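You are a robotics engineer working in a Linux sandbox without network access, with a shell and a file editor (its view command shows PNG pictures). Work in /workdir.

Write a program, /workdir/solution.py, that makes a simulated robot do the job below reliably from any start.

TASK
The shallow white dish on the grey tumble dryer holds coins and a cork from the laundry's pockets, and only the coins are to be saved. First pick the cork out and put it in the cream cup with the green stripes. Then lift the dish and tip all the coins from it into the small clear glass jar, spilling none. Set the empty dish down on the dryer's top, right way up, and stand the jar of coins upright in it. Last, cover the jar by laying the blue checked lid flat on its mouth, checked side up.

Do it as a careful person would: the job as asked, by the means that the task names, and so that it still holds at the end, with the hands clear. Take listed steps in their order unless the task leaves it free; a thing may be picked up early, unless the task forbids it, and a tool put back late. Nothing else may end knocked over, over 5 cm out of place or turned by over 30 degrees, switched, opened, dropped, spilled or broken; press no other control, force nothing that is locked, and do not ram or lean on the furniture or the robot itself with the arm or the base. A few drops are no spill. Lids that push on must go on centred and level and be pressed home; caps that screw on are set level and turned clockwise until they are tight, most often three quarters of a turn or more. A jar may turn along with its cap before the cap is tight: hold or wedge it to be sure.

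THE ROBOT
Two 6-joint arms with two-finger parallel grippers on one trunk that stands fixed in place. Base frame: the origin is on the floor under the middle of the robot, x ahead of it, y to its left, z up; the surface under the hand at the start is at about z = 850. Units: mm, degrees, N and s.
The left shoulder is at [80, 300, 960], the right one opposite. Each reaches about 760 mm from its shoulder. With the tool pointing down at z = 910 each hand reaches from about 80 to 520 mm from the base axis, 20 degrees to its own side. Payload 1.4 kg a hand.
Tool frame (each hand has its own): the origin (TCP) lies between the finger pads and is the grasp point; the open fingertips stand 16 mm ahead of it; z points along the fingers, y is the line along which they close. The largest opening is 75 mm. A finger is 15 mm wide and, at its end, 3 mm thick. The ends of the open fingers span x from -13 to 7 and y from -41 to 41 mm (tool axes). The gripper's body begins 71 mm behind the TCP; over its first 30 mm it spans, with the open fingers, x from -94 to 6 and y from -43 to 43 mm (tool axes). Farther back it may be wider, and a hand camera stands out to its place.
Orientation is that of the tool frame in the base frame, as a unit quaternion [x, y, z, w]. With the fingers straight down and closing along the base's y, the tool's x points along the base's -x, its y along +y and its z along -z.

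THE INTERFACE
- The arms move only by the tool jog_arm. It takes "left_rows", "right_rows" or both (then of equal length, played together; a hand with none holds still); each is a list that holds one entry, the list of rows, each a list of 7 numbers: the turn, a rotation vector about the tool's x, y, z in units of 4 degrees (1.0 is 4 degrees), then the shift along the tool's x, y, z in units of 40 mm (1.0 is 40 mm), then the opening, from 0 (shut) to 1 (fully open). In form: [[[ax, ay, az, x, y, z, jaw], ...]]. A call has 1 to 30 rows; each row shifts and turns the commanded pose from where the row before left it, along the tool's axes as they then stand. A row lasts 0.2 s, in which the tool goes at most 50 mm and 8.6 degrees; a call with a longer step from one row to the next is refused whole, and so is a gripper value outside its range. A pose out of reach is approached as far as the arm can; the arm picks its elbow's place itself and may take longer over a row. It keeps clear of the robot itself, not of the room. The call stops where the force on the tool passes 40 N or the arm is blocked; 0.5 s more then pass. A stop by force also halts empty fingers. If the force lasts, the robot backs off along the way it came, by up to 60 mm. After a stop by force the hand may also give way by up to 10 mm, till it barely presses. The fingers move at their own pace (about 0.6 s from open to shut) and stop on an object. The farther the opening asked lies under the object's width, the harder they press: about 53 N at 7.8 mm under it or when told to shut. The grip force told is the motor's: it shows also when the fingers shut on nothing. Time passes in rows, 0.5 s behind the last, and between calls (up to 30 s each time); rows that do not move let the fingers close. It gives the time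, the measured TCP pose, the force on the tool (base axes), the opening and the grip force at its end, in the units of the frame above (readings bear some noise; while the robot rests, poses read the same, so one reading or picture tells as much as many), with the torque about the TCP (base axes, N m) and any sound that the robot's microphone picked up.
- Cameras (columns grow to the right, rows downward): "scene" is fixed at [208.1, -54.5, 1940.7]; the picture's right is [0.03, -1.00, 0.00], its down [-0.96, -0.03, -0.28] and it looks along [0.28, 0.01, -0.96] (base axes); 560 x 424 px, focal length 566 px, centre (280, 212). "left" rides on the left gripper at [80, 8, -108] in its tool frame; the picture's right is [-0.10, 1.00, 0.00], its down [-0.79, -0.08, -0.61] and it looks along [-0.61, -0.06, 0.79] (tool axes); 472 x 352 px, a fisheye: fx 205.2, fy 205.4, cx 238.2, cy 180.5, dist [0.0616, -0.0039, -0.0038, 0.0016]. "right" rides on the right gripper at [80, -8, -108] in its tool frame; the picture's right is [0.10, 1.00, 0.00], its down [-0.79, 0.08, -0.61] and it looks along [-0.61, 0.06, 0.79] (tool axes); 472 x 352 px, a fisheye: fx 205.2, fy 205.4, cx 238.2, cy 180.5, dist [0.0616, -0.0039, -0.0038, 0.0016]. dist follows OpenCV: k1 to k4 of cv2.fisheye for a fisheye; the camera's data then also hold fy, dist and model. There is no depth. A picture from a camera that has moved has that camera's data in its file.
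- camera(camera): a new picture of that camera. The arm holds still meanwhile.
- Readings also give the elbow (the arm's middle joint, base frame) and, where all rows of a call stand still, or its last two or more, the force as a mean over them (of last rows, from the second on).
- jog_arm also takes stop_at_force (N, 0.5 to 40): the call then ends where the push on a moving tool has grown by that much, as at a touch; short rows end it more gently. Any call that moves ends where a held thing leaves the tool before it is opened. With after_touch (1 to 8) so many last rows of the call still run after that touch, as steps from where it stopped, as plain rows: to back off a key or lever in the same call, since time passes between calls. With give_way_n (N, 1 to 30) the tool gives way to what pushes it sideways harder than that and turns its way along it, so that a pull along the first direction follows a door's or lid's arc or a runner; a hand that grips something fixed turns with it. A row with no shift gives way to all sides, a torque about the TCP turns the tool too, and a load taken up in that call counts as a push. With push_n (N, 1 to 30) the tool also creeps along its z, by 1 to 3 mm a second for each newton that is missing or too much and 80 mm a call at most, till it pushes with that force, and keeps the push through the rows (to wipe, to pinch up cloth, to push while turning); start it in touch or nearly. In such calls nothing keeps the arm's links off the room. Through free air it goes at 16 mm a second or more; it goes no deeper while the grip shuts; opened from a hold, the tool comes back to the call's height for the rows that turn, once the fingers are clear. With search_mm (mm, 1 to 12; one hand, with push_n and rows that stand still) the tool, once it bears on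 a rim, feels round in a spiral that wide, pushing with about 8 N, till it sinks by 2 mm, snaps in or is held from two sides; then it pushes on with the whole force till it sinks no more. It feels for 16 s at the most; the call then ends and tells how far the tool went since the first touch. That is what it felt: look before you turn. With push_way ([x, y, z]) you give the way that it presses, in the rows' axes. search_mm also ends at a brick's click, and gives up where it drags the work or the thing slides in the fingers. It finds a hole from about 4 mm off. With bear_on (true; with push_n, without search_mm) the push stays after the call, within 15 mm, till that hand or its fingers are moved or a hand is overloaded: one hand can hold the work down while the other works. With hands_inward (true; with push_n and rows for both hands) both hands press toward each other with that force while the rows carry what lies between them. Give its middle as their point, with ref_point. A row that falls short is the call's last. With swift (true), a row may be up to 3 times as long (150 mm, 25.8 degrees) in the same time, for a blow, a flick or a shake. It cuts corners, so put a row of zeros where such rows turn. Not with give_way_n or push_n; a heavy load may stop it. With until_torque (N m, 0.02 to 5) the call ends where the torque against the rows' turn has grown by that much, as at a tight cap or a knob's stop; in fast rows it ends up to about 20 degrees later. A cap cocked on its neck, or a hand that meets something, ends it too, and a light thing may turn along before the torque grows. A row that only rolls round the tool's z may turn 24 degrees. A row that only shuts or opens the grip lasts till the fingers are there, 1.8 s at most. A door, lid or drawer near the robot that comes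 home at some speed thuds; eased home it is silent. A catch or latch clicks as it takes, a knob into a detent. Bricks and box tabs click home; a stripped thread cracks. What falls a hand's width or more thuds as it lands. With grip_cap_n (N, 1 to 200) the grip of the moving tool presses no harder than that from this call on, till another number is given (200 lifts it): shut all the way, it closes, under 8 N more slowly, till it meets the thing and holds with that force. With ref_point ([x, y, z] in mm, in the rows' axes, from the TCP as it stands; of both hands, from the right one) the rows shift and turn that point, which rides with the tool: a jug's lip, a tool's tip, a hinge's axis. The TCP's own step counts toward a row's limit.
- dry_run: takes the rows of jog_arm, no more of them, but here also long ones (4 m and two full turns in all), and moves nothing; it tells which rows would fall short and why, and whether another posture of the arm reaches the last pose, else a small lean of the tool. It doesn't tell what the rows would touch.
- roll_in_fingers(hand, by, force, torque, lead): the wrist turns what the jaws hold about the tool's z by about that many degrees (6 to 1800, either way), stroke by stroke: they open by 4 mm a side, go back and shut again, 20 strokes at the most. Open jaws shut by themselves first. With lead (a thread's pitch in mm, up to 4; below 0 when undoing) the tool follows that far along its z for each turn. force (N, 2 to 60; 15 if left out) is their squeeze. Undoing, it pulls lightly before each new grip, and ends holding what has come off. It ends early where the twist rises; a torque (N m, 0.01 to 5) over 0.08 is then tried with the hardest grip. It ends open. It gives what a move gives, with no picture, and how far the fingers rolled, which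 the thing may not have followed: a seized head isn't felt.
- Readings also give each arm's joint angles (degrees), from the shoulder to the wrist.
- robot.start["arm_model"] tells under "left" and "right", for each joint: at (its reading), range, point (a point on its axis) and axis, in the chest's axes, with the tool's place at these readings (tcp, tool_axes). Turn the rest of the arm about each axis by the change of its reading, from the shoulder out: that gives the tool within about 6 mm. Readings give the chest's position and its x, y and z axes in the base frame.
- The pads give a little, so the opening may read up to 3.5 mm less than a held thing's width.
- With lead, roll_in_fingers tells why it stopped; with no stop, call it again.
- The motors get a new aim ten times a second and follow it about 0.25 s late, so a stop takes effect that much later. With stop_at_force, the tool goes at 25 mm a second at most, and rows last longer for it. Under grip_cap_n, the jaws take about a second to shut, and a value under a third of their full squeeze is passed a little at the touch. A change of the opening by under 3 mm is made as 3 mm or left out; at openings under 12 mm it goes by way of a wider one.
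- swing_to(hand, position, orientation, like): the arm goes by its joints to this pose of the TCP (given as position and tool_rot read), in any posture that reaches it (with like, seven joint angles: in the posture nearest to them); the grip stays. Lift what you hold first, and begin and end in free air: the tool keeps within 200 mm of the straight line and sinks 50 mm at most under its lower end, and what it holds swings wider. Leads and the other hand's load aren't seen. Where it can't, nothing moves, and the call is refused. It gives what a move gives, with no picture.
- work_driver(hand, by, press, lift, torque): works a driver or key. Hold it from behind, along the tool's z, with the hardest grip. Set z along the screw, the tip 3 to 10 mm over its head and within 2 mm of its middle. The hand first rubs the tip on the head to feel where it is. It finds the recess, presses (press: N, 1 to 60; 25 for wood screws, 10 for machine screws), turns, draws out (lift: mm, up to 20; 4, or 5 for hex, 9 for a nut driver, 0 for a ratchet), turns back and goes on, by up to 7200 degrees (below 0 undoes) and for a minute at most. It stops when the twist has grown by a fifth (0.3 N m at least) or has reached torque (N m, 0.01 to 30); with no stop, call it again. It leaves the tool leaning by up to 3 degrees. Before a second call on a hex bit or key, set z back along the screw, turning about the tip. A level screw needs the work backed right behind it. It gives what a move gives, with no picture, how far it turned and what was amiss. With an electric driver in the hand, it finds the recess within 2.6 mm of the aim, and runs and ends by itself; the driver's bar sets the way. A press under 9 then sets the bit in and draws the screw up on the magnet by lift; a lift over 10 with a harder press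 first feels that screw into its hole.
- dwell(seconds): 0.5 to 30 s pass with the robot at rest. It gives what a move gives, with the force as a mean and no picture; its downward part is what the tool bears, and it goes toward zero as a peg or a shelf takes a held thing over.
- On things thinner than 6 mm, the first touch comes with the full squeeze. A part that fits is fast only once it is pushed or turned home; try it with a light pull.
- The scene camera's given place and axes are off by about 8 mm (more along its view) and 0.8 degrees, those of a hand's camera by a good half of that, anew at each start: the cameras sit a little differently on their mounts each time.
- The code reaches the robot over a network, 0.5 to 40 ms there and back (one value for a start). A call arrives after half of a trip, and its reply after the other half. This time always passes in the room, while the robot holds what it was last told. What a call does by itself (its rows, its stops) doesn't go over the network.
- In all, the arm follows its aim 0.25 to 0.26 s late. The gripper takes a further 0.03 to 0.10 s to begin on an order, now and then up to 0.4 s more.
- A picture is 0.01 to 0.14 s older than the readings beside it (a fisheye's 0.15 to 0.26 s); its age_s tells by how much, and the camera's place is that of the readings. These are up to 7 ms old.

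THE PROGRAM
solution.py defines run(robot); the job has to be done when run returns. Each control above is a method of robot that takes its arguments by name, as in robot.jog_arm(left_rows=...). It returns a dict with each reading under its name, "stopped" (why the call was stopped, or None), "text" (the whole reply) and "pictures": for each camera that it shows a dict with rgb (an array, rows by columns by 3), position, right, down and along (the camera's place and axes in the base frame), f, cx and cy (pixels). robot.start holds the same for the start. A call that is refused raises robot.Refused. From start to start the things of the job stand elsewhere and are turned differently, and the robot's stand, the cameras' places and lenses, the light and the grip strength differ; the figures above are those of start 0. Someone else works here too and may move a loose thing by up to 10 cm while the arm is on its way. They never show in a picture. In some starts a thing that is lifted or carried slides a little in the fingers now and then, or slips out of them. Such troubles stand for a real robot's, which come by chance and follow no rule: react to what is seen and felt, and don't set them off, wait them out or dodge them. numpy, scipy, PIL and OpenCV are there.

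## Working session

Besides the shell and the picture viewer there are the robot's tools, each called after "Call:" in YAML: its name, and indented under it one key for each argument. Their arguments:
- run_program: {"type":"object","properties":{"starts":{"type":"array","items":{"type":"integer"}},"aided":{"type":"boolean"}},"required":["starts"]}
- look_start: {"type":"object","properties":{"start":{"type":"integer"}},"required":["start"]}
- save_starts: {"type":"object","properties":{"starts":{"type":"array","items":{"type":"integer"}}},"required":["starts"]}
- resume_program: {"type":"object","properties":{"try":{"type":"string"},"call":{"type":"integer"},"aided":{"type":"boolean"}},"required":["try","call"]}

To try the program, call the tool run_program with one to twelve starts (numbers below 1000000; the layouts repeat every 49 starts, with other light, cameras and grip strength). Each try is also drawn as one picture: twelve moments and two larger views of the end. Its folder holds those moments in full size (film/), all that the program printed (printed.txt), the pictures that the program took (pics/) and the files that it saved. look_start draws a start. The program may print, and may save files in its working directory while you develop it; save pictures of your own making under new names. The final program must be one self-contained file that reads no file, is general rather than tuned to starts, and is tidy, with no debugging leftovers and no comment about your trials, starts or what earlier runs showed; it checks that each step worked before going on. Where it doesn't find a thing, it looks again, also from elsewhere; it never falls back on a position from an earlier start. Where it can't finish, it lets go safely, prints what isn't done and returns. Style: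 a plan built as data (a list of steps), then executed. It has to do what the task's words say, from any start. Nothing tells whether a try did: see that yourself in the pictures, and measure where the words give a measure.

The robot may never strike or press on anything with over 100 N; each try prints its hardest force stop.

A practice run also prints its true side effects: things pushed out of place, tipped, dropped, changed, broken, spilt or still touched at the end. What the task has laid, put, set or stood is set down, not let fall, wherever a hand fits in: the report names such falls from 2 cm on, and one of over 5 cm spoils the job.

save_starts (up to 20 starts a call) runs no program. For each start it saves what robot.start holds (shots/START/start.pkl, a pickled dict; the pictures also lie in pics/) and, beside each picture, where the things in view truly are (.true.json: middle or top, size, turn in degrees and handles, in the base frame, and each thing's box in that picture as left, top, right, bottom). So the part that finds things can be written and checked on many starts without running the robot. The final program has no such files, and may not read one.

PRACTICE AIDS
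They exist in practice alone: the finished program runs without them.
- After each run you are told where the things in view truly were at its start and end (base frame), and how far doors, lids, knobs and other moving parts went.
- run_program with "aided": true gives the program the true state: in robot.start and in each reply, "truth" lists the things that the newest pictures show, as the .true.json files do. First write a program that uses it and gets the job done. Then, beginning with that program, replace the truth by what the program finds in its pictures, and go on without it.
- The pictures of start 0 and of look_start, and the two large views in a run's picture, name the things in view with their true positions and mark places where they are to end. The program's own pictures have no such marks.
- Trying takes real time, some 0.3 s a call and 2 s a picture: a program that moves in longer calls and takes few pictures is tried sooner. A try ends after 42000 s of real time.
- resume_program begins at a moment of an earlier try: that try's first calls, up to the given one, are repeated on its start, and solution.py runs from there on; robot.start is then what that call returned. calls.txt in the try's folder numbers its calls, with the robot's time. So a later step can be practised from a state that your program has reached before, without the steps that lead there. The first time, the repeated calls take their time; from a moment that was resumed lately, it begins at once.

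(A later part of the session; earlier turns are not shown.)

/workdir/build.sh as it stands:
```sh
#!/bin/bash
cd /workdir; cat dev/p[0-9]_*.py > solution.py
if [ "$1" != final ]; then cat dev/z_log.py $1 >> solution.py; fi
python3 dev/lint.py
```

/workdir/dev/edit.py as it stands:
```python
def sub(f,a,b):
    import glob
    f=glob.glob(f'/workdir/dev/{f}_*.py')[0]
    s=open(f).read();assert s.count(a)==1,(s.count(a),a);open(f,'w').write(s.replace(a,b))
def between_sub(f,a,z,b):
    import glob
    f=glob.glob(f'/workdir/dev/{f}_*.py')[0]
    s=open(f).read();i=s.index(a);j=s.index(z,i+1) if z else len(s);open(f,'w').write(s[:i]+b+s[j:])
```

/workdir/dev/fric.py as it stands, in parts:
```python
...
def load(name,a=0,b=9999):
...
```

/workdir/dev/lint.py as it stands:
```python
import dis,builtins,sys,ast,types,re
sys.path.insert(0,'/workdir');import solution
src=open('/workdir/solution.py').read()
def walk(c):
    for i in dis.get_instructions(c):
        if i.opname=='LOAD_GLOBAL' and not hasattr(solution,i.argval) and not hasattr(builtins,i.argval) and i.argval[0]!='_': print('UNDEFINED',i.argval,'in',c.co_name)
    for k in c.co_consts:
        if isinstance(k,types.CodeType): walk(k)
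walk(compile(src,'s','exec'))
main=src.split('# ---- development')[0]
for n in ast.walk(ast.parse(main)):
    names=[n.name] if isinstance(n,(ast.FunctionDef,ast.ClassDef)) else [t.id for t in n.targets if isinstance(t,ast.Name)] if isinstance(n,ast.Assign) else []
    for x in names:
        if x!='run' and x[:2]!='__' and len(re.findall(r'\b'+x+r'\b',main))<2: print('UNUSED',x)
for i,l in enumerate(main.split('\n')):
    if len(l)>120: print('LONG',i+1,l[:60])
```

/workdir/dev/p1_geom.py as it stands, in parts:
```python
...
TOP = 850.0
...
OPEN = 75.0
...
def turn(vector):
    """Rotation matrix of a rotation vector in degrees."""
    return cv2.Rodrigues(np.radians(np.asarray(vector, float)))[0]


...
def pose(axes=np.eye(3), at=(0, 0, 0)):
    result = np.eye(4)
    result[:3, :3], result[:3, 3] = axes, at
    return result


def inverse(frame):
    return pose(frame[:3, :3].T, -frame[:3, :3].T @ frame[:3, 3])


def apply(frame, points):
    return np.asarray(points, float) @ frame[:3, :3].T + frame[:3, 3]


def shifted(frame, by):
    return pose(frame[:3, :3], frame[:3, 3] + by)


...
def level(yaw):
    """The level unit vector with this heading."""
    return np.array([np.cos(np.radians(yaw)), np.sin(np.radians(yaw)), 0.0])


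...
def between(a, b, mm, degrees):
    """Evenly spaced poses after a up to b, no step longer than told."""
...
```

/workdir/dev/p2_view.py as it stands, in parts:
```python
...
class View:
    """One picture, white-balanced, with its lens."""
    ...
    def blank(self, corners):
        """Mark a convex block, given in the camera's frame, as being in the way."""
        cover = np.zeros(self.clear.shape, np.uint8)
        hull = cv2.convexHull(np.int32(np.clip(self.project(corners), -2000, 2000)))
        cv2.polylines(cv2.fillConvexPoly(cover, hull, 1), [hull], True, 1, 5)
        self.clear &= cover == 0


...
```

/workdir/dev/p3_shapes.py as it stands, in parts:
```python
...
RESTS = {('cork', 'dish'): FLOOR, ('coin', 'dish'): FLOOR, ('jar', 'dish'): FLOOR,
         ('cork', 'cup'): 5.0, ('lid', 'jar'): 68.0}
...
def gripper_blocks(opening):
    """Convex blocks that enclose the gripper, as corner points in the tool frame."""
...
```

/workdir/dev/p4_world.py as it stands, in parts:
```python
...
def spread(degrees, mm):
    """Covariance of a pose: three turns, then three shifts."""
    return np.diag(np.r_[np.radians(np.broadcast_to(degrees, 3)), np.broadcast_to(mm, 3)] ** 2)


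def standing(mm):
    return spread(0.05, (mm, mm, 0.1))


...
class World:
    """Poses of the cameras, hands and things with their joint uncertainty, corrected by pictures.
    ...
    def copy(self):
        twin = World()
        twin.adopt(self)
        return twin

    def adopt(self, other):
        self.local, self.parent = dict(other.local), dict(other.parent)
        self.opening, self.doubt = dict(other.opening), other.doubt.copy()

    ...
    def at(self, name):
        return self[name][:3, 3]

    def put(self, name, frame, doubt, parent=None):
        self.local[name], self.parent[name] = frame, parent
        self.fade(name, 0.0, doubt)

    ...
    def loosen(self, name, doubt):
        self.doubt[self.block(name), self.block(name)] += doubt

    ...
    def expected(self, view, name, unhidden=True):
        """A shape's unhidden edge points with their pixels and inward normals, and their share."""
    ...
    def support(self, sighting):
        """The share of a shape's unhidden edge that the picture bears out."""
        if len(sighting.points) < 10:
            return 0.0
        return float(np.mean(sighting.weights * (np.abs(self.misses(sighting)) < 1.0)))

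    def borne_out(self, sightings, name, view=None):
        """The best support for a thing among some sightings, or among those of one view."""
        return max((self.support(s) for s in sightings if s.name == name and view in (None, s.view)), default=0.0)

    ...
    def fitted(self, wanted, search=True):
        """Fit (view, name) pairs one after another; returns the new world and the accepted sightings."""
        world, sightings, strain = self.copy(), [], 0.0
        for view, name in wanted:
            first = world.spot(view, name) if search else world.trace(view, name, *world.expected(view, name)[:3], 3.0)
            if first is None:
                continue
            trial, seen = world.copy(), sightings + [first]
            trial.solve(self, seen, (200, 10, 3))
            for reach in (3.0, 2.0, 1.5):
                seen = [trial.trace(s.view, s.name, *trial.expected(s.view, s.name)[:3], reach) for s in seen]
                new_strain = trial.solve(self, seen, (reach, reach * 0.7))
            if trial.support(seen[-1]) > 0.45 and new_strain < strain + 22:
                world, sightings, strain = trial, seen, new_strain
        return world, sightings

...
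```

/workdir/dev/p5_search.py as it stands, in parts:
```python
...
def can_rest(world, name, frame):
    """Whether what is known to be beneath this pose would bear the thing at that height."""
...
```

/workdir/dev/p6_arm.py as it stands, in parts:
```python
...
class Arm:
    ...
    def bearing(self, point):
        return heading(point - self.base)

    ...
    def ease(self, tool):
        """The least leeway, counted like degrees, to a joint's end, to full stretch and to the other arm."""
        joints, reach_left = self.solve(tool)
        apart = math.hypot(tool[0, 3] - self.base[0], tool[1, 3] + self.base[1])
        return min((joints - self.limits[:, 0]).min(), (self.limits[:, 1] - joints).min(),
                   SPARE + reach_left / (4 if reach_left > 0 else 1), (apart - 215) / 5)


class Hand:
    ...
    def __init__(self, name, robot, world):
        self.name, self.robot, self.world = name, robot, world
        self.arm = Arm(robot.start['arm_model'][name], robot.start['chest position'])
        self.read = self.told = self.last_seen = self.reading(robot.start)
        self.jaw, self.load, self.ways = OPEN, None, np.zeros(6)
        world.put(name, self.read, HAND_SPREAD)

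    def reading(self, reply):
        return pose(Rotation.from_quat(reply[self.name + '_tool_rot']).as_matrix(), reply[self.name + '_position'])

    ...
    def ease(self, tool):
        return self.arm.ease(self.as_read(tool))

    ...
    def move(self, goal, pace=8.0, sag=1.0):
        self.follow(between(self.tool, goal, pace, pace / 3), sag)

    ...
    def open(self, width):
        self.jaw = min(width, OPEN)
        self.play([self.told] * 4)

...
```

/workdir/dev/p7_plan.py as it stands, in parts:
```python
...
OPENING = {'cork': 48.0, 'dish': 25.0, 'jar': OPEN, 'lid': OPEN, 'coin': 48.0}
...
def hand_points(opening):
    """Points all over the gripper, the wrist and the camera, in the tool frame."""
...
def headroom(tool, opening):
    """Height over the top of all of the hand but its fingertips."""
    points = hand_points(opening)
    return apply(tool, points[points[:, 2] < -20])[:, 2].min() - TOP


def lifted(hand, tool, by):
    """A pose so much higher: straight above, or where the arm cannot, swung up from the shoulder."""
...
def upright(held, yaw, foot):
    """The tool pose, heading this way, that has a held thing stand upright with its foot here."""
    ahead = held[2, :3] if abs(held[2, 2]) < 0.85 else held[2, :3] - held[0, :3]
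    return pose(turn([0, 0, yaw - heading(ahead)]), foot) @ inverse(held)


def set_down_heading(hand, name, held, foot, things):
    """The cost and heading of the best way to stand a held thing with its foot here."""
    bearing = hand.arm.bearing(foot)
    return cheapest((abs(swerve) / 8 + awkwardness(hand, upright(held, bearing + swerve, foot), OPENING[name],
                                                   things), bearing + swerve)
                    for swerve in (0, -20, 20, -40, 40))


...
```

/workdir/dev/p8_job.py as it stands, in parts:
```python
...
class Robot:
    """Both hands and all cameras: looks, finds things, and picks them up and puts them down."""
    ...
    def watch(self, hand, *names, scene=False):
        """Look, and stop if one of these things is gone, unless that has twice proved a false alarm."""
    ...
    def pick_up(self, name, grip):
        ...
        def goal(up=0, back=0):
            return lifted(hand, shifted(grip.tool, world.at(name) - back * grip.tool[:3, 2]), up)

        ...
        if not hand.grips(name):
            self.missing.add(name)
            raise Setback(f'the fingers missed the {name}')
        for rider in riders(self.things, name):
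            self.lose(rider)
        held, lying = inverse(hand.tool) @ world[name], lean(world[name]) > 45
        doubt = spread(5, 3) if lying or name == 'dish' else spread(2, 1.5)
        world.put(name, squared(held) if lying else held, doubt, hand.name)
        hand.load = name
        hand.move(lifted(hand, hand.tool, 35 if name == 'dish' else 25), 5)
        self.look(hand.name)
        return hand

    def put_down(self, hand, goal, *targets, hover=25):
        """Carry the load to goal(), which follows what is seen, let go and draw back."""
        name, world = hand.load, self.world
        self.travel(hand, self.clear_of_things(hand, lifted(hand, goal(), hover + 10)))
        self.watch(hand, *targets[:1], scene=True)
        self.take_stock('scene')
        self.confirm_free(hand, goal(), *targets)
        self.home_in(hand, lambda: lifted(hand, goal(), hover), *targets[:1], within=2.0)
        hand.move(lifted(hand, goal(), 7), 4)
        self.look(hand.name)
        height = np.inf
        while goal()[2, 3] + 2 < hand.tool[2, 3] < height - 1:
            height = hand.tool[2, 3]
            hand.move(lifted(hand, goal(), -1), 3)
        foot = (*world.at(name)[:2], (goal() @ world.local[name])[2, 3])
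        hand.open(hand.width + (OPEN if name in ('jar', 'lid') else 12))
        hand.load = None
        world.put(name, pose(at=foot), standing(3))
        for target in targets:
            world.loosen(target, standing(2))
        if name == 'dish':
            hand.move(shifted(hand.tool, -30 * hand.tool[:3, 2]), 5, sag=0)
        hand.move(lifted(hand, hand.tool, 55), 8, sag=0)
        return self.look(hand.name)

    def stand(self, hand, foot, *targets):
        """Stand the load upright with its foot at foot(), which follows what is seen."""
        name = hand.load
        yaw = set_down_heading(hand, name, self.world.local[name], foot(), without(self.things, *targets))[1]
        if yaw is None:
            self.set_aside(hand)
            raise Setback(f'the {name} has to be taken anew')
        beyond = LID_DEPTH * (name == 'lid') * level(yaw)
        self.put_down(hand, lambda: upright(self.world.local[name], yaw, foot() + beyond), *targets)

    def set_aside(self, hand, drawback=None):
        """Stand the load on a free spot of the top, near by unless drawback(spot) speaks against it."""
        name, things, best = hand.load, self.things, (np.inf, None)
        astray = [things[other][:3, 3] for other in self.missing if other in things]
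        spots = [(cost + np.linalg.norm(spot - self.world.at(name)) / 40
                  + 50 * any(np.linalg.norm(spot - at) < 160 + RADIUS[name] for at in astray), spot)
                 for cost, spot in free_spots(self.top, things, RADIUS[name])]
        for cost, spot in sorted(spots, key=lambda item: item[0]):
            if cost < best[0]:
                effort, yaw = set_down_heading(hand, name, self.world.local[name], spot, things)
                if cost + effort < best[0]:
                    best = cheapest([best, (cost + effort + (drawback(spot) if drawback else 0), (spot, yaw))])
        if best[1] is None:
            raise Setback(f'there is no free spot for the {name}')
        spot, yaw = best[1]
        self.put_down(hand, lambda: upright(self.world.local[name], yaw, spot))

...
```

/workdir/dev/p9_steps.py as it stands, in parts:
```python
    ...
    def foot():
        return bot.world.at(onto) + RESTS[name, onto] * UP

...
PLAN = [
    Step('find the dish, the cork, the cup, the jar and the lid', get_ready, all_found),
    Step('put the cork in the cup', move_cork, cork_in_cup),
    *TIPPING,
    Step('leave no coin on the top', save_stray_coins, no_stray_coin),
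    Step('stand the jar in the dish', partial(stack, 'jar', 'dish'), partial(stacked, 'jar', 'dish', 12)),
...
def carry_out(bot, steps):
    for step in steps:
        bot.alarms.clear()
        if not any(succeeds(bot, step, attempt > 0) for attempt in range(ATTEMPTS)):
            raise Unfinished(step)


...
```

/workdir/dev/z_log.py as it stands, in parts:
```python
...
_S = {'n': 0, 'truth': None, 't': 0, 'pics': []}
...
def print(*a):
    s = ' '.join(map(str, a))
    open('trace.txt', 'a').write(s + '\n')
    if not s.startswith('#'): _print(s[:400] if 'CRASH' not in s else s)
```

```bash
cd /workdir && sed -n '/tip_coins/,$p' runs/034_start99/trace.txt | cut -c1-250 | sed 's/succeeds>//' | head -48; cat dev/base.py
```

```text
#111 154.1s tip_coins>survey>take_stock s:dish1.00 s:cup1.00 s:lid1.00 s:jar0.92 dish[-6 -2 -1] jar[-7 -2 -1] lid[-7 -2 -1]
#115 161.3s tip_coins>take>pick_up r:dish1.00 r:cup0.73 | dp [-4.4 -2.  -3. ] dr [-1.7  1.8 -4.8] w 37.4 dish[-6 -2 -1] jar[-7 -2 -1] lid[-8 -2 -1]
#116 161.3s tip_coins>take>pick_up>take_stock s:dish1.00 s:cup0.98 s:lid1.00 s:jar0.92 dish[-6 -3 -1] jar[-7 -2 -1] lid[-8 -2 -1]
#122 166.3s tip_coins>take>pick_up>home_in r:dish1.00 r:cup0.63 | dp [-4.9 -2.3 -3. ] dr [-2.   1.7 -4.8] w 37.4 dish[-6 -3 -1] jar[-7 -2 -1] lid[-8 -2 -1]
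#128 171.9s tip_coins>take>pick_up>home_in r:dish0.87 r:cup0.56 | dp [-5.9 -2.3 -2. ] dr [-2.2  1.6 -5.1] w 24.5 dish[-5 -3 -1] jar[-7 -2 -1] lid[-8 -2 -1]
#134 178.2s tip_coins>take>pick_up r:dish1.00 r:cup0.66 | dp [-6.2 -2.4 -2.5] dr [-2.3  1.6 -5.4] w 11.5 dish[-6 -5  1]t21/21 jar[-7 -2 -1] lid[-8 -2 -1]
#136 178.2s tip_coins r:dish0.98 s:dish1.00 r:cup0.63 s:cup1.00 s:lid1.00 s:jar0.92 | dp [-6.6  0.7 -3.2] dr [-2.2  1.9 -5.2] w 11.5 dish[-6 -2  0]t21/21 jar[-7 -2 -1] lid[-8 -2 -1]
#141 186.9s tip_coins r:dish0.82 s:dish1.00 r:cup0.56 s:cup1.00 s:lid1.00 r:jar0.70 s:jar0.89 | dp [-6.  -2.3 -1.2] dr [-0.7  1.8 -6.9] w 11.2 dish[-7 -2  1]t3/3 jar[-7 -2 -1] lid[-8 -2 -1]
#142 186.9s tip_coins>take_stock s:dish1.00 s:cup1.00 s:lid1.00 s:jar0.89 dish[-7 -2  1]t3/3 jar[-7 -2 -1] lid[-8 -2 -1]
#146 194.8s tip_coins>look_at_coins r:dish0.60 s:dish0.96 r:cup0.65 s:cup1.00 r:lid0.69 s:lid1.00 r:jar0.54 s:jar0.87 | dp [-6.5 -3.7 -4.9] dr [-0.4  2.9 -5.9] w 11.2 dish[-7 -2  2]t39/38 jar[-6 -2 -1] lid[-7 -3 -1]
#150 197.5s tip_coins>home_in r:dish0.77 s:dish0.92 r:cup0.69 s:cup1.00 r:lid0.74 s:lid1.00 r:jar0.55 s:jar0.89 | dp [-6.1 -3.8 -6.1] dr [-0.3  3.1 -5.6] w 11.2 dish[-6 -3  1]t44/44 jar[-6 -3 -1] lid[-7 -3 -1]
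#154 201.7s tip_coins>look_at_coins r:dish0.78 s:dish1.00 r:cup0.69 s:cup1.00 r:lid0.81 s:lid1.00 r:jar0.51 s:jar0.89 | dp [-5.8 -4.1 -7.3] dr [ 0.   3.1 -5.3] w 11.2 dish[-6 -3  1]t52/51 jar[-6 -3 -1] lid[-7 -3 -1]
#158 205.6s tip_coins>look_at_coins r:dish0.84 s:dish0.98 r:cup0.68 s:cup1.00 r:lid0.84 s:lid1.00 r:jar0.55 s:jar0.85 | dp [-5.8 -4.4 -8.8] dr [ 0.5  3.  -5. ] w 11.2 dish[-6 -4  1]t59/59 jar[-6 -3 -1] lid[-7 -4 -1]
#162 209.6s tip_coins>look_at_coins r:dish0.77 s:dish1.00 r:cup0.70 s:cup1.00 r:lid0.90 s:lid1.00 r:jar0.63 s:jar0.76 | dp [ -5.   -4.2 -10. ] dr [ 0.7  3.  -4.8] w 11.2 dish[-5 -3  0]t66/66 jar[-6 -3 -1] lid[-7 -4  0]
#166 213.8s tip_coins>look_at_coins r:dish0.67 s:dish0.94 r:cup0.69 s:cup1.00 r:lid0.91 s:lid1.00 r:jar0.66 | dp [ -4.1  -3.6 -11. ] dr [ 1.   3.1 -4.5] w 11.2 dish[-4 -3 -1]t74/74 jar[-6 -3 -1] lid[-7 -4  0]
#170 218.7s tip_coins>look_at_coins r:dish0.74 s:dish1.00 r:cup0.69 s:cup1.00 r:lid0.85 s:lid1.00 r:jar0.65 | dp [ -3.3  -3.1 -11.8] dr [ 1.4  2.9 -4.1] w 11.2 dish[-5 -3 -1]t82/82 jar[-6 -4 -1] lid[-7 -4  0]
#174 222.3s tip_coins>look_at_coins r:dish0.80 s:dish1.00 r:cup0.69 s:cup1.00 r:lid0.81 s:lid1.00 r:jar0.70 | dp [ -3.1  -1.8 -12.5] dr [ 1.7  2.7 -4. ] w 11.2 dish[-4 -3 -2]t88/88 jar[-6 -4 -1] lid[-7 -4  0]
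#  !! #175 tip_coins>move ['heard: thud']
#178 225.7s tip_coins>look_at_coins r:dish0.83 s:dish0.96 r:cup0.71 s:cup1.00 r:lid0.96 s:lid1.00 r:jar0.55 | dp [ -2.4  -0.8 -12.2] dr [ 1.9  2.4 -3.7] w 11.2 dish[-5 -3 -1]t93/94 jar[-6 -3 -1] lid[-7 -4 -1]
#182 229.0s tip_coins>look_at_coins r:dish0.86 s:dish1.00 r:cup0.63 s:cup1.00 r:lid1.00 s:lid1.00 r:jar0.60 s:jar0.83 | dp [ -1.7  -0.3 -12.3] dr [ 2.1  2.2 -3.4] w 11.2 dish[-5 -3 -1]t98/99 jar[-5 -3 -1] lid[-7 -4 -1]
#  !! #183 tip_coins>move ['heard: thud']
#186 232.6s tip_coins>look_at_coins r:dish0.82 s:dish1.00 r:cup0.69 s:cup1.00 r:lid0.95 s:lid1.00 r:jar0.50 s:jar0.83 | dp [ -2.3   0.  -12.4] dr [ 2.2  1.9 -3.4] w 11.2 dish[-5 -3  0]t104/105 jar[-5 -3 -1] lid[-7 -4 -1]
#194 239.6s tip_coins>look_at_coins r:dish0.89 s:dish1.00 r:cup0.65 s:cup1.00 r:lid0.92 s:lid1.00 r:jar0.48 s:jar0.88 | dp [ -2.1  -0.6 -13.4] dr [ 2.3  1.6 -3.3] w 11.2 dish[-5 -3  1]t110/111 jar[-5 -4 -1] lid[-7 -4 -1]
#200 244.9s tip_coins>look_at_coins r:dish0.94 s:dish1.00 r:cup0.67 s:cup1.00 r:lid0.94 s:lid1.00 r:jar0.53 s:jar0.84 | dp [ -2.    0.4 -14. ] dr [ 2.   1.  -3.5] w 11.2 dish[-4 -4 -2]t116/117 jar[-5 -4 -1] lid[-6 -4 -1]
#205 249.2s tip_coins>look_at_coins r:dish0.84 s:dish1.00 r:cup0.70 s:cup1.00 r:lid1.00 s:lid1.00 r:jar0.63 s:jar0.90 | dp [ -0.9   1.2 -13.9] dr [ 1.9  0.7 -3.3] w 11.2 dish[-5 -3 -2]t122/123 jar[-5 -4 -1] lid[-6 -4 -1]
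#209 257.1s coins_in_jar r:dish0.82 s:dish1.00 r:cup0.64 s:cup1.00 r:lid0.63 s:lid1.00 r:jar0.63 s:jar0.79 | dp [-5.  -5.  -6.1] dr [ 0.8  1.8 -5.9] w 11.2 dish[-4 -3 -3]t5/6 jar[-5 -4 -1] lid[-6 -5 -1]
#210 257.1s set_dish_down>take_stock s:dish1.00 s:cup1.00 s:lid1.00 s:jar0.79 dish[-4 -3 -3]t5/6 jar[-4 -4 -1] lid[-6 -5 -1]
  !! setback #210 set_dish_down>set_aside: ('there is no free spot for the dish',)
Setback: there is no free spot for the dish.
#214 261.2s set_dish_down>take_stock s:dish1.00 s:cup1.00 s:lid1.00 s:jar0.80 dish[-4 -3 -4]t6/7 jar[-4 -4 -1] lid[-6 -5 -1]
  !! setback #214 set_dish_down>set_aside: ('there is no free spot for the dish',)
Setback: there is no free spot for the dish.
#218 264.7s set_dish_down>take_stock s:dish1.00 s:cup1.00 s:lid1.00 s:jar0.80 dish[-4 -3 -4]t7/8 jar[-4 -4 -1] lid[-6 -5 -1]
  !! setback #218 set_dish_down>set_aside: ('there is no free spot for the dish',)
Setback: there is no free spot for the dish.
#222 268.3s set_dish_down>take_stock s:dish1.00 s:cup1.00 s:lid1.00 s:jar0.80 dish[-4 -3 -4]t9/9 jar[-4 -4 -1] lid[-6 -5 -1]
  !! setback #222 set_dish_down>set_aside: ('there is no free spot for the dish',)
Setback: there is no free spot for the dish.
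#226 271.9s set_dish_down>take_stock s:dish1.00 s:cup1.00 s:lid1.00 s:jar0.81 dish[-3 -3 -5]t10/11 jar[-4 -4 -1] lid[-6 -5 -1]
  !! setback #226 set_dish_down>set_aside: ('there is no free spot for the dish',)
Setback: there is no free spot for the dish.
#230 275.4s set_dish_down>take_stock s:dish1.00 s:cup1.00 s:lid1.00 s:jar0.83 dish[-4 -3 -5]t12/12 jar[-4 -4 -1] lid[-6 -5 -1]
  !! setback #230 set_dish_down>set_aside: ('there is no free spot for the dish',)
Setback: there is no free spot for the dish.
  !! setback #233 let_go>clear_hands>set_aside: ('there is no free spot for the dish',)
Setback while letting go: there is no free spot for the dish.
Not done: set the empty dish down; leave no coin on the top; stand the jar in the dish; lay the lid on the jar.
import glob,pickle,json,sys,time
for f in sorted(glob.glob('/workdir/dev/p[0-9]_*.py')): exec(compile(open(f).read(),f,'exec'))
NAMES={'trinket dish':'dish','yoghurt jar':'jar','spare jam lid':'lid','cork':'cork','rinsed cider cup':'cup'}
def truth(T):
    o={}
    for t in T:
        n=NAMES.get(t['name'])
        if n:
            c=np.array([*t['centre'][:2],t['foot_top_z'][0]])
            if n=='cup': c-=12*level(t['yaw'])
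            o[n]=c
    return o
def readpose(r,h): return pose(Rotation.from_quat(r[h+'_tool_rot']).as_matrix(),r[h+'_position'])
def campose(p):
    u,_,v=np.linalg.svd(np.array([p['right'],p['down'],p['along']]).T);return pose(u@v,p['position'])
def show(rgb,view,world,sight,s=2):
    im=cv2.resize(rgb,None,fx=s,fy=s,interpolation=cv2.INTER_CUBIC)
    ok={x.name for x in sight if x.view is view}
    for n in PROFILE:
        if n in world:
            for u in world.expected(view,n)[1]: cv2.circle(im,np.int32(np.clip((u+.5)*s,-999,9999)),1,(0,255,0) if n in ok else (255,0,0),-1)
    return im
def sheet(ims,cols,path='/tmp/m.png'):
    H=max(i.shape[0] for i in ims);W=max(i.shape[1] for i in ims)
    o=np.zeros((H*((len(ims)+cols-1)//cols),W*cols,3),np.uint8)
    for k,i in enumerate(ims): o[k//cols*H:k//cols*H+i.shape[0],k%cols*W:k%cols*W+i.shape[1]]=i
    cv2.imwrite(path,o[...,::-1])
```

View /workdir/runs/034_start99/film.png

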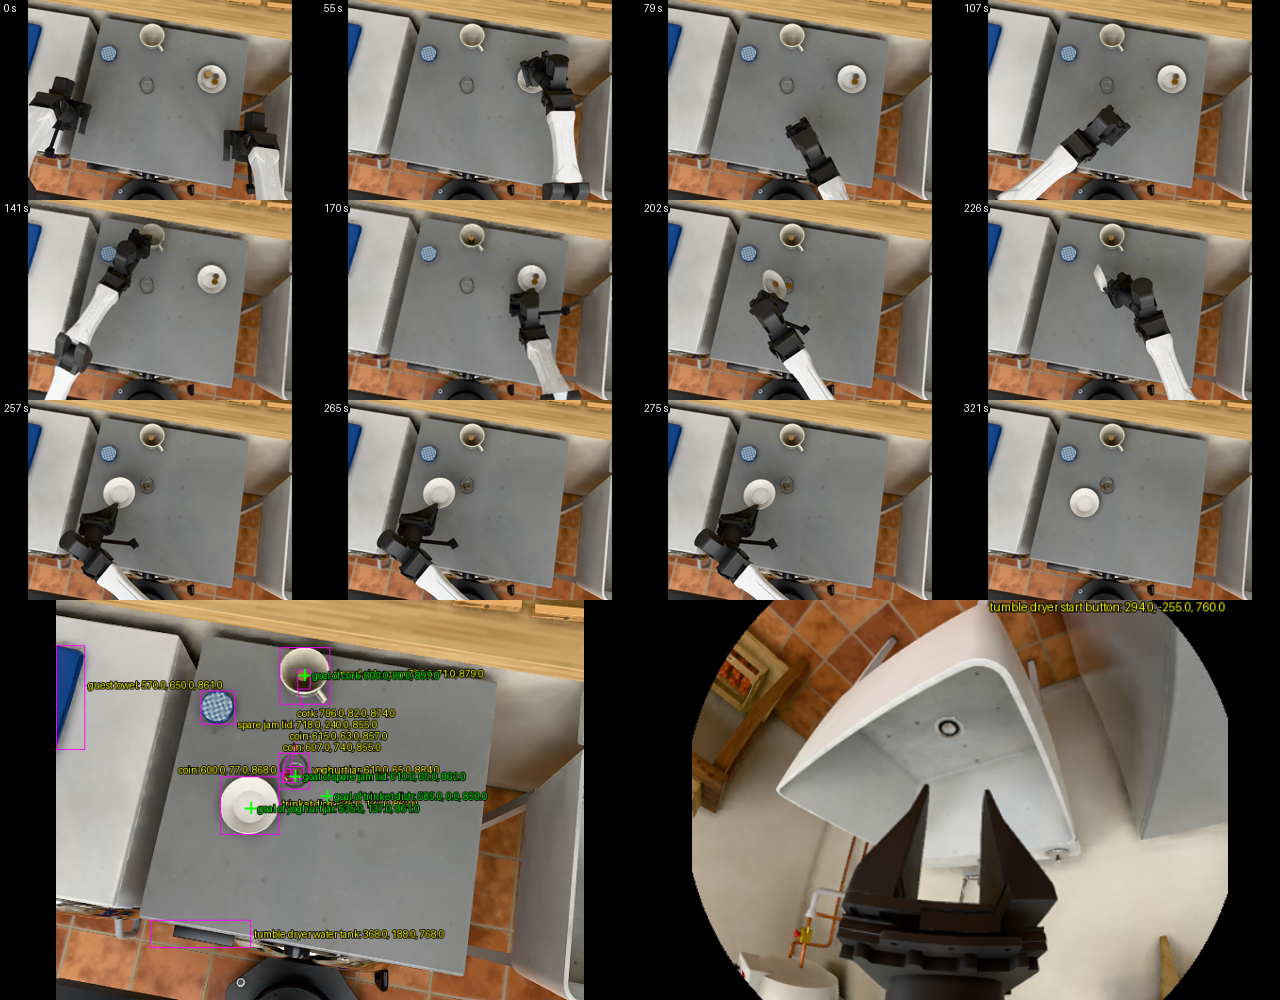

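```bash
cd /workdir && cat > dev/restore.py <<'EOF'
exec(open('/workdir/dev/base.py').read())
class Fake:
    class Refused(Exception): pass
def restore(run, n):
    start, log = pickle.load(open(f'/workdir/runs/{run}/log.pkl','rb'))
    f = Fake(); f.start = start
    bot = Robot(f)
    e = [e for e in log if e['kind']=='look' and e['n']<=n][-1]
    w = World(); w.__dict__.update(e['after']); bot.world.adopt(w)
    bot.top = e['top']; bot.missing=set(e['extra']['missing']); bot.wanted=e['extra']['wanted']
    for h, r, l in zip(bot.hands, e['read'], e['loads']): h.read = h.told = h.last_seen = r; h.load = l
    return bot, log, e
EOF
cat > /tmp/a.py <<'EOF'
exec(open('/workdir/dev/restore.py').read())
np.set_printoptions(precision=2, suppress=True)
bot, log, e = restore('034_start99', 128)
h = bot.hands[1]; h0 = inverse(h.tool) @ bot.world['dish']
for n in (134, 141, 210):
    bot, log, e = restore('034_start99', n)
    h = bot.hands[1]; held = bot.world.local['dish']
    print(n, 'dish axis in tool', held[:3,2], 'nominal', h0[:3,2], 'foot', held[:3,3], h0[:3,3])
spot = np.array([480,-150,850.])
for sw in (0,20,-20):
    t = upright(held, h.arm.bearing(spot)+sw, spot)
    pts = hand_points(25.); P = apply(t, pts); m = pts[:,2]<-20
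    print(sw, 'ease', h.ease(t), 'headroom', headroom(t, 25.), pts[m][P[m][:,2].argmin()], t[2,:3])
for e in log:
    if e['kind']=='jog' and 126<=e['n']<=140: print(e['n'], e['where'][-30:], len(e['rows'][0]), e['reply']['right_grip_width'], e['reply']['right_grip_force'], e['reply']['right_position'], e['reply']['right_wrist_force'], [(t['centre'], t['tilt']) for t in e['reply'].get('truth') or [] if t['name']=='trinket dish'])
EOF
python3 /tmp/a.py; grep -h "tip_coins>take>pick_up [rl]:.* w [0-9]\{1,2\}\.[0-9] .*t[0-9]*/" runs/0[23]*/trace.txt | grep -o " w [0-9.]* dish\[[^]]*\]t[0-9]*/[0-9]*" | sed 's/dish\[[^]]*\]//' | awk '{print $3, $2}' | sed 's/t[0-9]*\///' | sort -n | awk '{printf "%s(%s) ", $1, $2}'
```

```text
134 dish axis in tool [-0.02 -0.92 -0.39] nominal [ 0.01 -0.73 -0.69] foot [-0.07 -4.61 59.23] [ -0.67 -18.16  55.3 ]
141 dish axis in tool [-0.02 -0.93 -0.36] nominal [ 0.01 -0.73 -0.69] foot [ 0.37 -2.49 58.97] [ -0.67 -18.16  55.3 ]
210 dish axis in tool [-0.03 -0.95 -0.32] nominal [ 0.01 -0.73 -0.69] foot [ 1.29  0.2  60.89] [ -0.67 -18.16  55.3 ]
0 ease 15.450145063040111 headroom -5.745498905638669 [  6.  46. -58.] [-0.03 -0.95 -0.32]
20 ease 15.252820560590635 headroom -5.745498905638669 [  6.  46. -58.] [-0.03 -0.95 -0.32]
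-20 ease 26.974995894306232 headroom -5.745498905638669 [  6.  46. -58.] [-0.03 -0.95 -0.32]
126 ke>pick_up>home_in>settle>move 2 24.5 0.0 [629.7, -182.1, 877.3] [-6.2, -2.5, 0.8] [([680.0, -170.0, 862.0], 0)]
127 ck_up>home_in>settle>move>rest 1 24.5 0.1 [629.8, -182.0, 876.6] [-4.6, -0.7, 0.1] [([680.0, -170.0, 862.0], 0)]
129 ke>pick_up>home_in>settle>move 1 24.5 0.0 [630.8, -182.7, 875.4] [-4.4, -0.6, 1.9] [([680.0, -170.0, 862.0], 0)]
130 ck_up>home_in>settle>move>rest 1 24.5 0.1 [630.8, -182.7, 875.5] [-5.1, -0.3, 1.5] [([680.0, -170.0, 862.0], 0)]
131 ds>tip_coins>take>pick_up>shut 7 11.5 53.0 [631.9, -182.8, 874.8] [-3.6, -0.5, 2.1] [([683.0, -169.0, 864.0], 4)]
132 ds>tip_coins>take>pick_up>move 7 11.5 52.5 [628.6, -184.3, 902.1] [0.8, 1.2, -3.4] [([677.0, -170.0, 871.0], 21)]
133 p_coins>take>pick_up>move>rest 1 11.5 53.2 [628.6, -184.3, 902.0] [-0.7, 0.0, -2.7] [([677.0, -171.0, 871.0], 21)]
137 succeeds>tip_coins>travel 28 11.2 53.0 [494.6, 148.1, 950.3] [-4.5, -8.9, 0.1] [([550.0, 153.0, 940.0], 3)]
138 succeeds>tip_coins>travel>rest 1 11.2 52.9 [493.5, 148.6, 949.2] [-0.4, -2.5, -0.4] [([550.0, 153.0, 938.0], 3)]
139 succeeds>tip_coins>travel>rest 1 11.2 53.2 [493.5, 148.6, 949.1] [-1.4, -2.1, -0.3] [([550.0, 153.0, 938.0], 3)]
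4(10.0) 4(10.3) 4(10.4) 4(10.4) 4(10.9) 4(11.2) 4(11.2) 4(11.2) 4(11.6) 4(9.9) 5(10.0) 5(10.0) 5(10.1) 5(10.1) 5(10.5) 5(10.8) 5(10.8) 5(10.8) 5(10.9) 5(10.9) 5(11.0) 5(11.0) 5(11.0) 5(11.3) 5(11.4) 5(11.4) 5(11.5) 5(11.5) 5(11.5) 5(11.5) 5(11.5) 5(11.5) 5(11.5) 5(11.5) 5(11.6) 5(11.6) 5(11.6) 5(11.6) 5(11.7) 5(9.9) 5(9.9) 6(10.0) 6(10.0) 6(10.0) 6(10.1) 6(10.1) 6(10.1) 6(10.5) 6(10.5) 6(10.7) 6(10.8) 6(10.8) 6(11.0) 6(11.1) 6(11.2) 6(11.2) 6(11.5) 6(11.5) 6(11.5) 6(11.6) 6(11.6) 6(11.8) 6(9.9) 7(10.4) 7(11.2) 7(11.4) 7(11.5) 8(10.6) 8(10.8) 13(10.6) 21(11.5) 
```

```bash
cd /workdir && cat > /tmp/e.py <<'EOF'
exec(open('/workdir/dev/edit.py').read())
sub('p6', "self.jaw, self.load, self.ways = OPEN, None, np.zeros(6)", "self.jaw, self.load, self.first_hold, self.ways = OPEN, None, None, np.zeros(6)")
sub('p8', "        hand.load = name\n        hand.move(lifted(hand, hand.tool, 35", "        hand.load, hand.first_hold = name, world.local[name]\n        hand.move(lifted(hand, hand.tool, 35")
sub('p8', "self.watch(hand, *targets[:1], scene=True)", "self.watch(hand, *targets, scene=True)")
sub('p8', "hover), *targets[:1], within=2.0)", "hover), *targets, within=2.0)")
sub('p8', "        foot = (*world.at(name)[:2], (goal() @ world.local[name])[2, 3])\n",
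 "        foot = (*world.at(name)[:2], max([TOP, *(world.at(target)[2] + RESTS[name, target] for target in targets)]))\n")
sub('p8', '''    def stand(self, hand, foot, *targets):''', '''    def landed(self, hand, foot):
        """The load's pose in the hand once it stands here.

        If it has sagged so far that the hand would meet the top, landing has to push it part of the way back.
        """
        now = self.world.local[hand.load]
        return max([now, *between(now, hand.first_hold, 1, 1)],
                   key=lambda held: min(8, headroom(upright(held, 0, foot), OPENING[hand.load])))

    def stand(self, hand, foot, *targets):''')
sub('p8', "set_down_heading(hand, name, self.world.local[name], foot(), without", "set_down_heading(hand, name, self.landed(hand, foot()), foot(), without")
sub('p8', "upright(self.world.local[name], yaw, foot() + beyond)", "upright(self.landed(hand, foot()), yaw, foot() + beyond)")
sub('p8', "set_down_heading(hand, name, self.world.local[name], spot, things)", "set_down_heading(hand, name, self.landed(hand, spot), spot, things)")
sub('p8', "upright(self.world.local[name], yaw, spot))", "upright(self.landed(hand, spot), yaw, spot))")
EOF
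python3 /tmp/e.py && ./build.sh; grep -n "#19[0-9] \|#20[0-9] \|#21[0-9] " runs/034_start103/trace.txt | cut -c1-200 | sed 's/succeeds>//'; O=1 python3 dev/pics.py 034_start103 hand 2 1 - 197 >/dev/null
```

```text
47:#192 241.1s save_stray_coins>no_stray_coin>take_stock s:dish1.00 s:cup1.00 s:lid1.00 s:jar0.76 dish[ -5 -13  -1] jar[ -5 -13  -1] lid[ -5 -14   0]
48:#193 241.1s no_stray_coin>take_stock s:dish1.00 s:cup1.00 s:lid0.98 s:jar0.79 dish[ -5 -13  -1] jar[ -5 -13  -1] lid[ -5 -14   0]
49:#194 241.1s stack>survey>take_stock s:dish1.00 s:cup1.00 s:lid0.98 s:jar0.79 dish[ -5 -13  -1] jar[ -5 -13  -1] lid[ -5 -14   0]
50:#197 247.6s stack>take>pick_up l:lid0.97 l:cup0.71 | dp [ -8.6 -11.8   6.4] dr [ 0.9 -3.6  1. ] w 75.1 dish[ -4 -12  -1] jar[ -4 -12  -1] lid[ -5 -14   0]
51:#198 247.6s stack>take>pick_up s:dish1.00 s:cup1.00 s:lid0.79 dish[ -4 -12  -1] jar[ -4 -12  -1] lid[ -5 -13   0]
52:  !! setback #198 stack>take>pick_up: ('the jar is not where it was',)
54:#203 254.7s stack>survey>take_stock s:dish1.00 s:cup1.00 s:jar0.88 dish[ -4 -12  -1] jar[ -4 -12  -1] lid[ -5 -13   0]
55:#206 256.9s stack>take>pick_up l:lid0.94 l:jar0.46 l:cup0.58 | dp [-10.3 -16.9   8.6] dr [ 0.5 -3.2  0.8] w 75.1 dish[ -4 -12  -1] jar[ -4 -12  -1] lid[ -5 -13   0]
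56:#207 256.9s stack>take>pick_up>take_stock s:dish1.00 s:cup1.00 dish[ -4 -12  -1] jar[ -4 -12  -1] lid[ -5 -13   0]
57:#210 259.6s stack>take>pick_up>home_in l:lid0.88 l:jar0.44 l:cup0.57 | dp [-13.4 -13.5   4.4] dr [ 0.9 -4.4  2.1] w 75.1 dish[ -4 -12  -1] jar[ -3 -12  -1] lid[ -5 -13   0]
58:#215 263.2s stack>take>pick_up>home_in l:lid0.99 l:jar0.43 l:cup0.62 | dp [-12.9 -12.4   4.8] dr [ 0.8 -4.1  1.8] w 75.1 dish[ -4 -12  -1] jar[ -2 -12   0] lid[ -5 -12   0]
```

Call:
run_program:
  starts: [99]
  aided: true

```text
start 99: the program ran to its end; ended at 395 s after 324 calls; force stops 0; side effects: none; picture: runs/035_start99/film.png
truly, at the start (base frame, mm): cork middle [692.0, -152.0, 878.0], turned -90.0 degrees; rinsed cider cup middle [792.0, 71.0, 879.0], turned -134.0 degrees; trinket dish middle [680.0, -170.0, 862.0], turned -90.0 degrees; yoghurt jar middle [610.0, 66.0, 884.0], turned -80.0 degrees; coin middle [674.0, -184.0, 863.0], turned -170.0 degrees; coin middle [696.0, -186.0, 861.0], turned -51.0 degrees; tumble dryer top top [585.0, 0.0, 850.0], turned -90.0 degrees; spare jam lid middle [718.0, 240.0, 855.0], turned 116.0 degrees; tumble dryer water tank middle [368.0, 188.0, 768.0], slid to 0.0 (shut 0.0, open 200.0); tumble dryer program dial middle [286.0, 5.0, 776.0], turned to 0.0 degrees (shut 0.0, open 315.0); guest towel middle [570.0, 650.0, 861.0], its own corners [[354.0, 776.0, 853.0], [355.0, 768.0, 859.0], [352.0, 763.0, 864.0], [370.0, 770.0, 870.0]], 26% lying open
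truly, at the end (base frame, mm): cork middle [814.0, 81.0, 874.0], turned -70.0 degrees; rinsed cider cup middle [792.0, 72.0, 879.0], turned -134.0 degrees; trinket dish middle [500.0, 175.0, 862.0], turned -54.0 degrees; yoghurt jar middle [502.0, 174.0, 892.0], turned -74.0 degrees; coin middle [512.0, 170.0, 863.0], turned -48.0 degrees; coin middle [508.0, 166.0, 868.0], turned -3.0 degrees; coin middle [494.0, 168.0, 865.0], turned 161.0 degrees; tumble dryer top top [585.0, 0.0, 850.0], turned -90.0 degrees; spare jam lid middle [501.0, 174.0, 931.0], turned 105.0 degrees; guest towel middle [570.0, 650.0, 861.0], its own corners [[354.0, 776.0, 853.0], [355.0, 768.0, 859.0], [352.0, 763.0, 864.0], [370.0, 770.0, 870.0]], 26% lying open; tumble dryer start button middle [294.0, -255.0, 760.0], slid to -0.0 (shut 0.0, open 2.0); tumble dryer water tank middle [368.0, 188.0, 768.0], slid to 0.0 (shut 0.0, open 200.0)
truly, parts that move: tumble dryer water tank slides from 0 (shut) to 200 (open) mm: 0 at the start, 0 to 0 on the way, 0 at the end; tumble dryer program dial turns from 0 (shut) to 315 (open) degrees: 0 at the start, 0 to 0 on the way, 0 at the end; washing machine start button slides from 0 (shut) to 2 (open) mm: -0 at the start, -0 to -0 on the way, -0 at the end; washing machine power button slides from 0 (shut) to 2 (open) mm: -0 at the start, -0 to -0 on the way, -0 at the end; washing machine program dial turns from 0 (shut) to 315 (open) degrees: 0 at the start, 0 to 0 on the way, 0 at the end; tumble dryer start button slides from 0 (shut) to 2 (open) mm: -0 at the start, -0 to -0 on the way, -0 at the end; tumble dryer power button slides from 0 (shut) to 2 (open) mm: -0 at the start, -0 to -0 on the way, -0 at the end
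All steps are done.
```

```bash
cd /workdir && grep "tip_coins>take>pick_up r\|set_dish_down\|dish_stands\|coins_in_jar" runs/035_start99/trace.txt | cut -c1-230 | sed 's/succeeds>//'; cat dev/pics.py | head -30
```

```text
#105 152.8s tip_coins>take>pick_up r:dish1.00 r:cup0.69 | dp [-3.7 -1.5 -3.1] dr [-1.9  1.7 -5. ] w 38.5 dish[-6 -2 -1] jar[-7 -2 -1] lid[-8 -2 -1]
#125 171.2s tip_coins>take>pick_up r:dish0.94 r:cup0.54 | dp [-5.  -1.3 -4.1] dr [-2.1  1.4 -5.5] w 10.8 dish[-5 -4  0]t6/5 jar[-7 -2 -1] lid[-8 -2 -1]
#206 255.6s coins_in_jar r:dish0.93 s:dish1.00 r:cup0.80 s:cup0.99 s:lid1.00 r:jar0.72 s:jar0.87 | dp [-1.8 -2.6 -5.5] dr [-0.6  2.7 -6. ] w 10.8 dish[-6 -2 -2]t6/5 jar[-7 -2 -1] lid[-7 -2 -1]
#207 255.6s set_dish_down>take_stock s:dish1.00 s:cup1.00 s:lid1.00 s:jar0.87 dish[-7 -2 -2]t6/5 jar[-7 -2 -1] lid[-7 -2 -1]
#211 277.3s set_dish_down>set_aside>put_down r:dish0.89 s:dish1.00 s:cup1.00 r:lid1.00 s:lid1.00 s:jar0.86 | dp [-4.4 -2.4 -9.5] dr [-1.7  1.7 -5.3] w 10.8 dish[-7 -2 -2]t2/3 jar[-7 -2 -1] lid[-7 -2 -1]
#212 277.3s set_dish_down>set_aside>put_down>take_stock s:dish1.00 s:cup1.00 s:lid1.00 s:jar0.86 dish[-7 -2 -2]t2/3 jar[-7 -2 -1] lid[-7 -2 -1]
#215 279.8s set_dish_down>set_aside>put_down>home_in r:dish0.88 r:lid1.00 | dp [-4.6 -2.5 -9.4] dr [-1.7  1.6 -5.4] w 10.8 dish[-6 -2 -2]t0/1 jar[-7 -2 -1] lid[-7 -2 -1]
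#218 282.4s set_dish_down>set_aside>put_down r:dish0.87 r:lid0.96 | dp [-4.5 -3.1 -7.8] dr [-1.7  2.1 -5.5] w 10.8 dish[-8 -2 -1]t1/0 jar[-7 -2 -1] lid[-7 -2 -1]
#226 291.4s set_dish_down>set_aside>put_down r:dish1.00 r:lid1.00 | dp [-4.2 -2.9 -7.1] dr [-2.2  2.2 -5.5] w 23.1 dish[-8 -3 -1] jar[-7 -2 -1] lid[-7 -2 -1]
#227 291.4s dish_stands>survey>take_stock s:dish1.00 s:cup1.00 s:lid1.00 s:jar0.88 dish[-7 -2 -1] jar[-7 -2 -1] lid[-7 -2 -1]
exec(open('/workdir/dev/base.py').read())
# usage: pics.py RUN cam scale cols crop|- n n n ...
run_=sorted(glob.glob(f'/workdir/runs/{sys.argv[1]}*'))[0]
start,L=pickle.load(open(run_+'/log.pkl','rb'))
cam,scale,cols,crop=sys.argv[2],float(sys.argv[3]),int(sys.argv[4]),sys.argv[5]
ims=[]
import os
for e in L:
    if e['kind']=='look' and str(e['n']) in sys.argv[6:]:
        for c,p in zip(e['cams'],e['pics']):
            if cam=='all' or (c=='scene')==(cam=='scene'):
                w=World();w.__dict__.update(e['after']);v=View(c if c=='scene' else c+' eye',p)
                im=cv2.resize(np.asarray(p['rgb']),None,fx=scale,fy=scale,interpolation=cv2.INTER_CUBIC)
                if os.environ.get('O'):
                    for n in PROFILE:
                        if n in w:
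                            for u in w.expected(v,n)[1]: cv2.circle(im,np.int32(np.clip((u+.5)*scale,-999,9999)),1,(0,255,0),-1)
                if crop!='-':
                    if crop[0].isalpha():
                        n,W,H=crop.split(',');W=int(W);H=int(H)
                        if n not in w: continue
                        u=w.pixels(v,n,np.array([[0,0,HEIGHT[n]*.6]]))[0]
                        x0=int(np.clip(u[0]-W/2,0,v.rgb.shape[1]-W));y0=int(np.clip(u[1]-H/2,0,v.rgb.shape[0]-H));x1=x0+W;y1=y0+H
                    else: x0,y0,x1,y1=map(int,crop.split(','))
                    im=np.ascontiguousarray(im[int(y0*scale):int(y1*scale),int(x0*scale):int(x1*scale)])
                cv2.putText(im,str(e['n']),(4,16),0,.6,(255,0,0),2)
                ims.append(im)
sheet(ims,cols)
```

View /tmp/m.png

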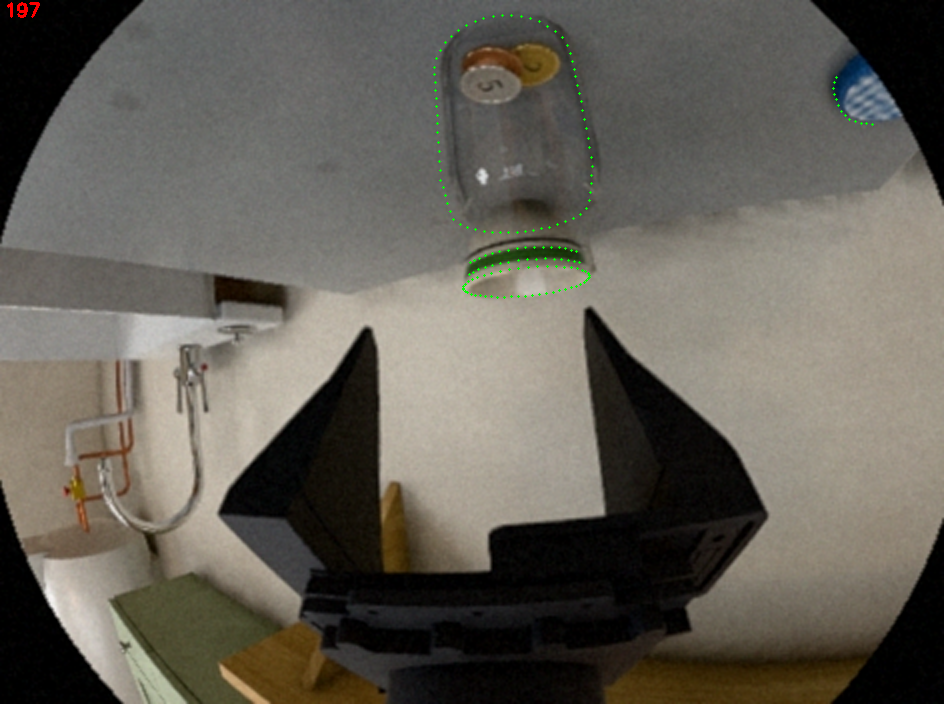

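```bash
cd /workdir && cat > dev/z_resume.py <<'EOF'


_FROM, _AT, _STEP = '034_start99', 209, 3
def _resumed(robot):
    start, log = _pk.load(open(f'/workdir/runs/{_FROM}/log.pkl', 'rb'))
    robot.start = start; _S['n'] = _AT
    bot = Robot(robot)
    e = [e for e in log if e['kind'] == 'look' and e['n'] <= _AT][-1]
    w = World(); w.__dict__.update(e['after']); bot.world.adopt(w)
    bot.top = e['top']; bot.missing = set(e['extra']['missing']); bot.wanted = e['extra']['wanted']; bot.handled = {'cork', 'dish'}
    for h, r, l, ways in zip(bot.hands, e['read'], e['loads'], e['ways']):
        h.read = h.last_seen = r; h.load = l; h.ways = ways
        for j in log:
            if j['kind'] == 'jog' and j['n'] <= _AT and j['hand'] == h.name:
                for row in j['rows'][0]:
                    h.told = h.told @ pose(turn(np.array(row[:3]) * 4), np.array(row[3:6]) * 40); h.jaw = row[6] * OPEN
                if j['reply']['stopped']: h.told = h.reading(j['reply'])
        if l:
            first = [x for x in log if x['kind'] == 'look' and l in x['loads']][0]
            h.first_hold = first['before']['local'][l]
    carry_out(bot, PLAN[_STEP:])
    print('All steps are done.')
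_run = _resumed
EOF
./build.sh dev/z_resume.py
cat > /tmp/j.py <<'EOF'
src=open('/workdir/dev/restore.py').read(); exec(src)
import inspect, random, re
code=open('/workdir/dev/p4_world.py').read().replace('trial.support(seen[-1]) > 0.45','trial.support(seen[-1]) > (0.1 if name=="jar" else 0.45)')
exec(code)
random.seed(1); true=[]; false=[]
for r in sorted(glob.glob('/workdir/runs/03[345]_*'))+sorted(glob.glob('/workdir/runs/02[456]_*')):
    try: start,log=pickle.load(open(r+'/log.pkl','rb'))
    except Exception: continue
    es=[e for e in log if e['kind']=='look' and e['cams'][0]!='scene' and ('stack>take>pick_up' in e['where'] or e['where'].endswith('tip_coins')) and 'jar' in e['after']['local'] and 'jar' not in e['loads']]
    for e in es[:5]:
        w=World(); w.__dict__.update(e['after']); w=w.copy(); c=e['cams'][0]; v=View(c+' eye',e['pics'][0])
        for b in gripper_blocks(w.opening[c]): v.blank(apply(inverse(w[v.frame])@w[c],b))
        if w.expected(v,'jar')[3]<0.4: continue
        w.loosen(c,spread(2,6))
        f,s=w.fitted([(v,'jar')]); true.append(f.borne_out(s,'jar'))
        for k in range(2):
            t=w.copy(); t.put('jar',shifted(w['jar'],random.uniform(55,100)*level(random.uniform(0,360))),standing(2))
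            if t.expected(v,'jar')[3]<0.3 or not can_rest(t,'jar',t['jar']): continue
            f,s=t.fitted([(v,'jar')]); false.append(f.borne_out(s,'jar'))
print(len(true),np.sort(true)[:25].round(2)); print(len(false),np.sort(false)[::-1][:25].round(2))
EOF
timeout 550 python3 /tmp/j.py
```

```text
106 [0.38 0.43 0.44 0.46 0.46 0.48 0.5  0.51 0.51 0.52 0.54 0.56 0.56 0.57
 0.58 0.58 0.58 0.58 0.58 0.59 0.6  0.61 0.61 0.62 0.62]
201 [0.58 0.47 0.46 0.45 0.44 0.41 0.39 0.35 0.35 0.35 0.34 0.34 0.33 0.32
 0.32 0.32 0.31 0.31 0.31 0.31 0.31 0.3  0.3  0.29 0.29]
```

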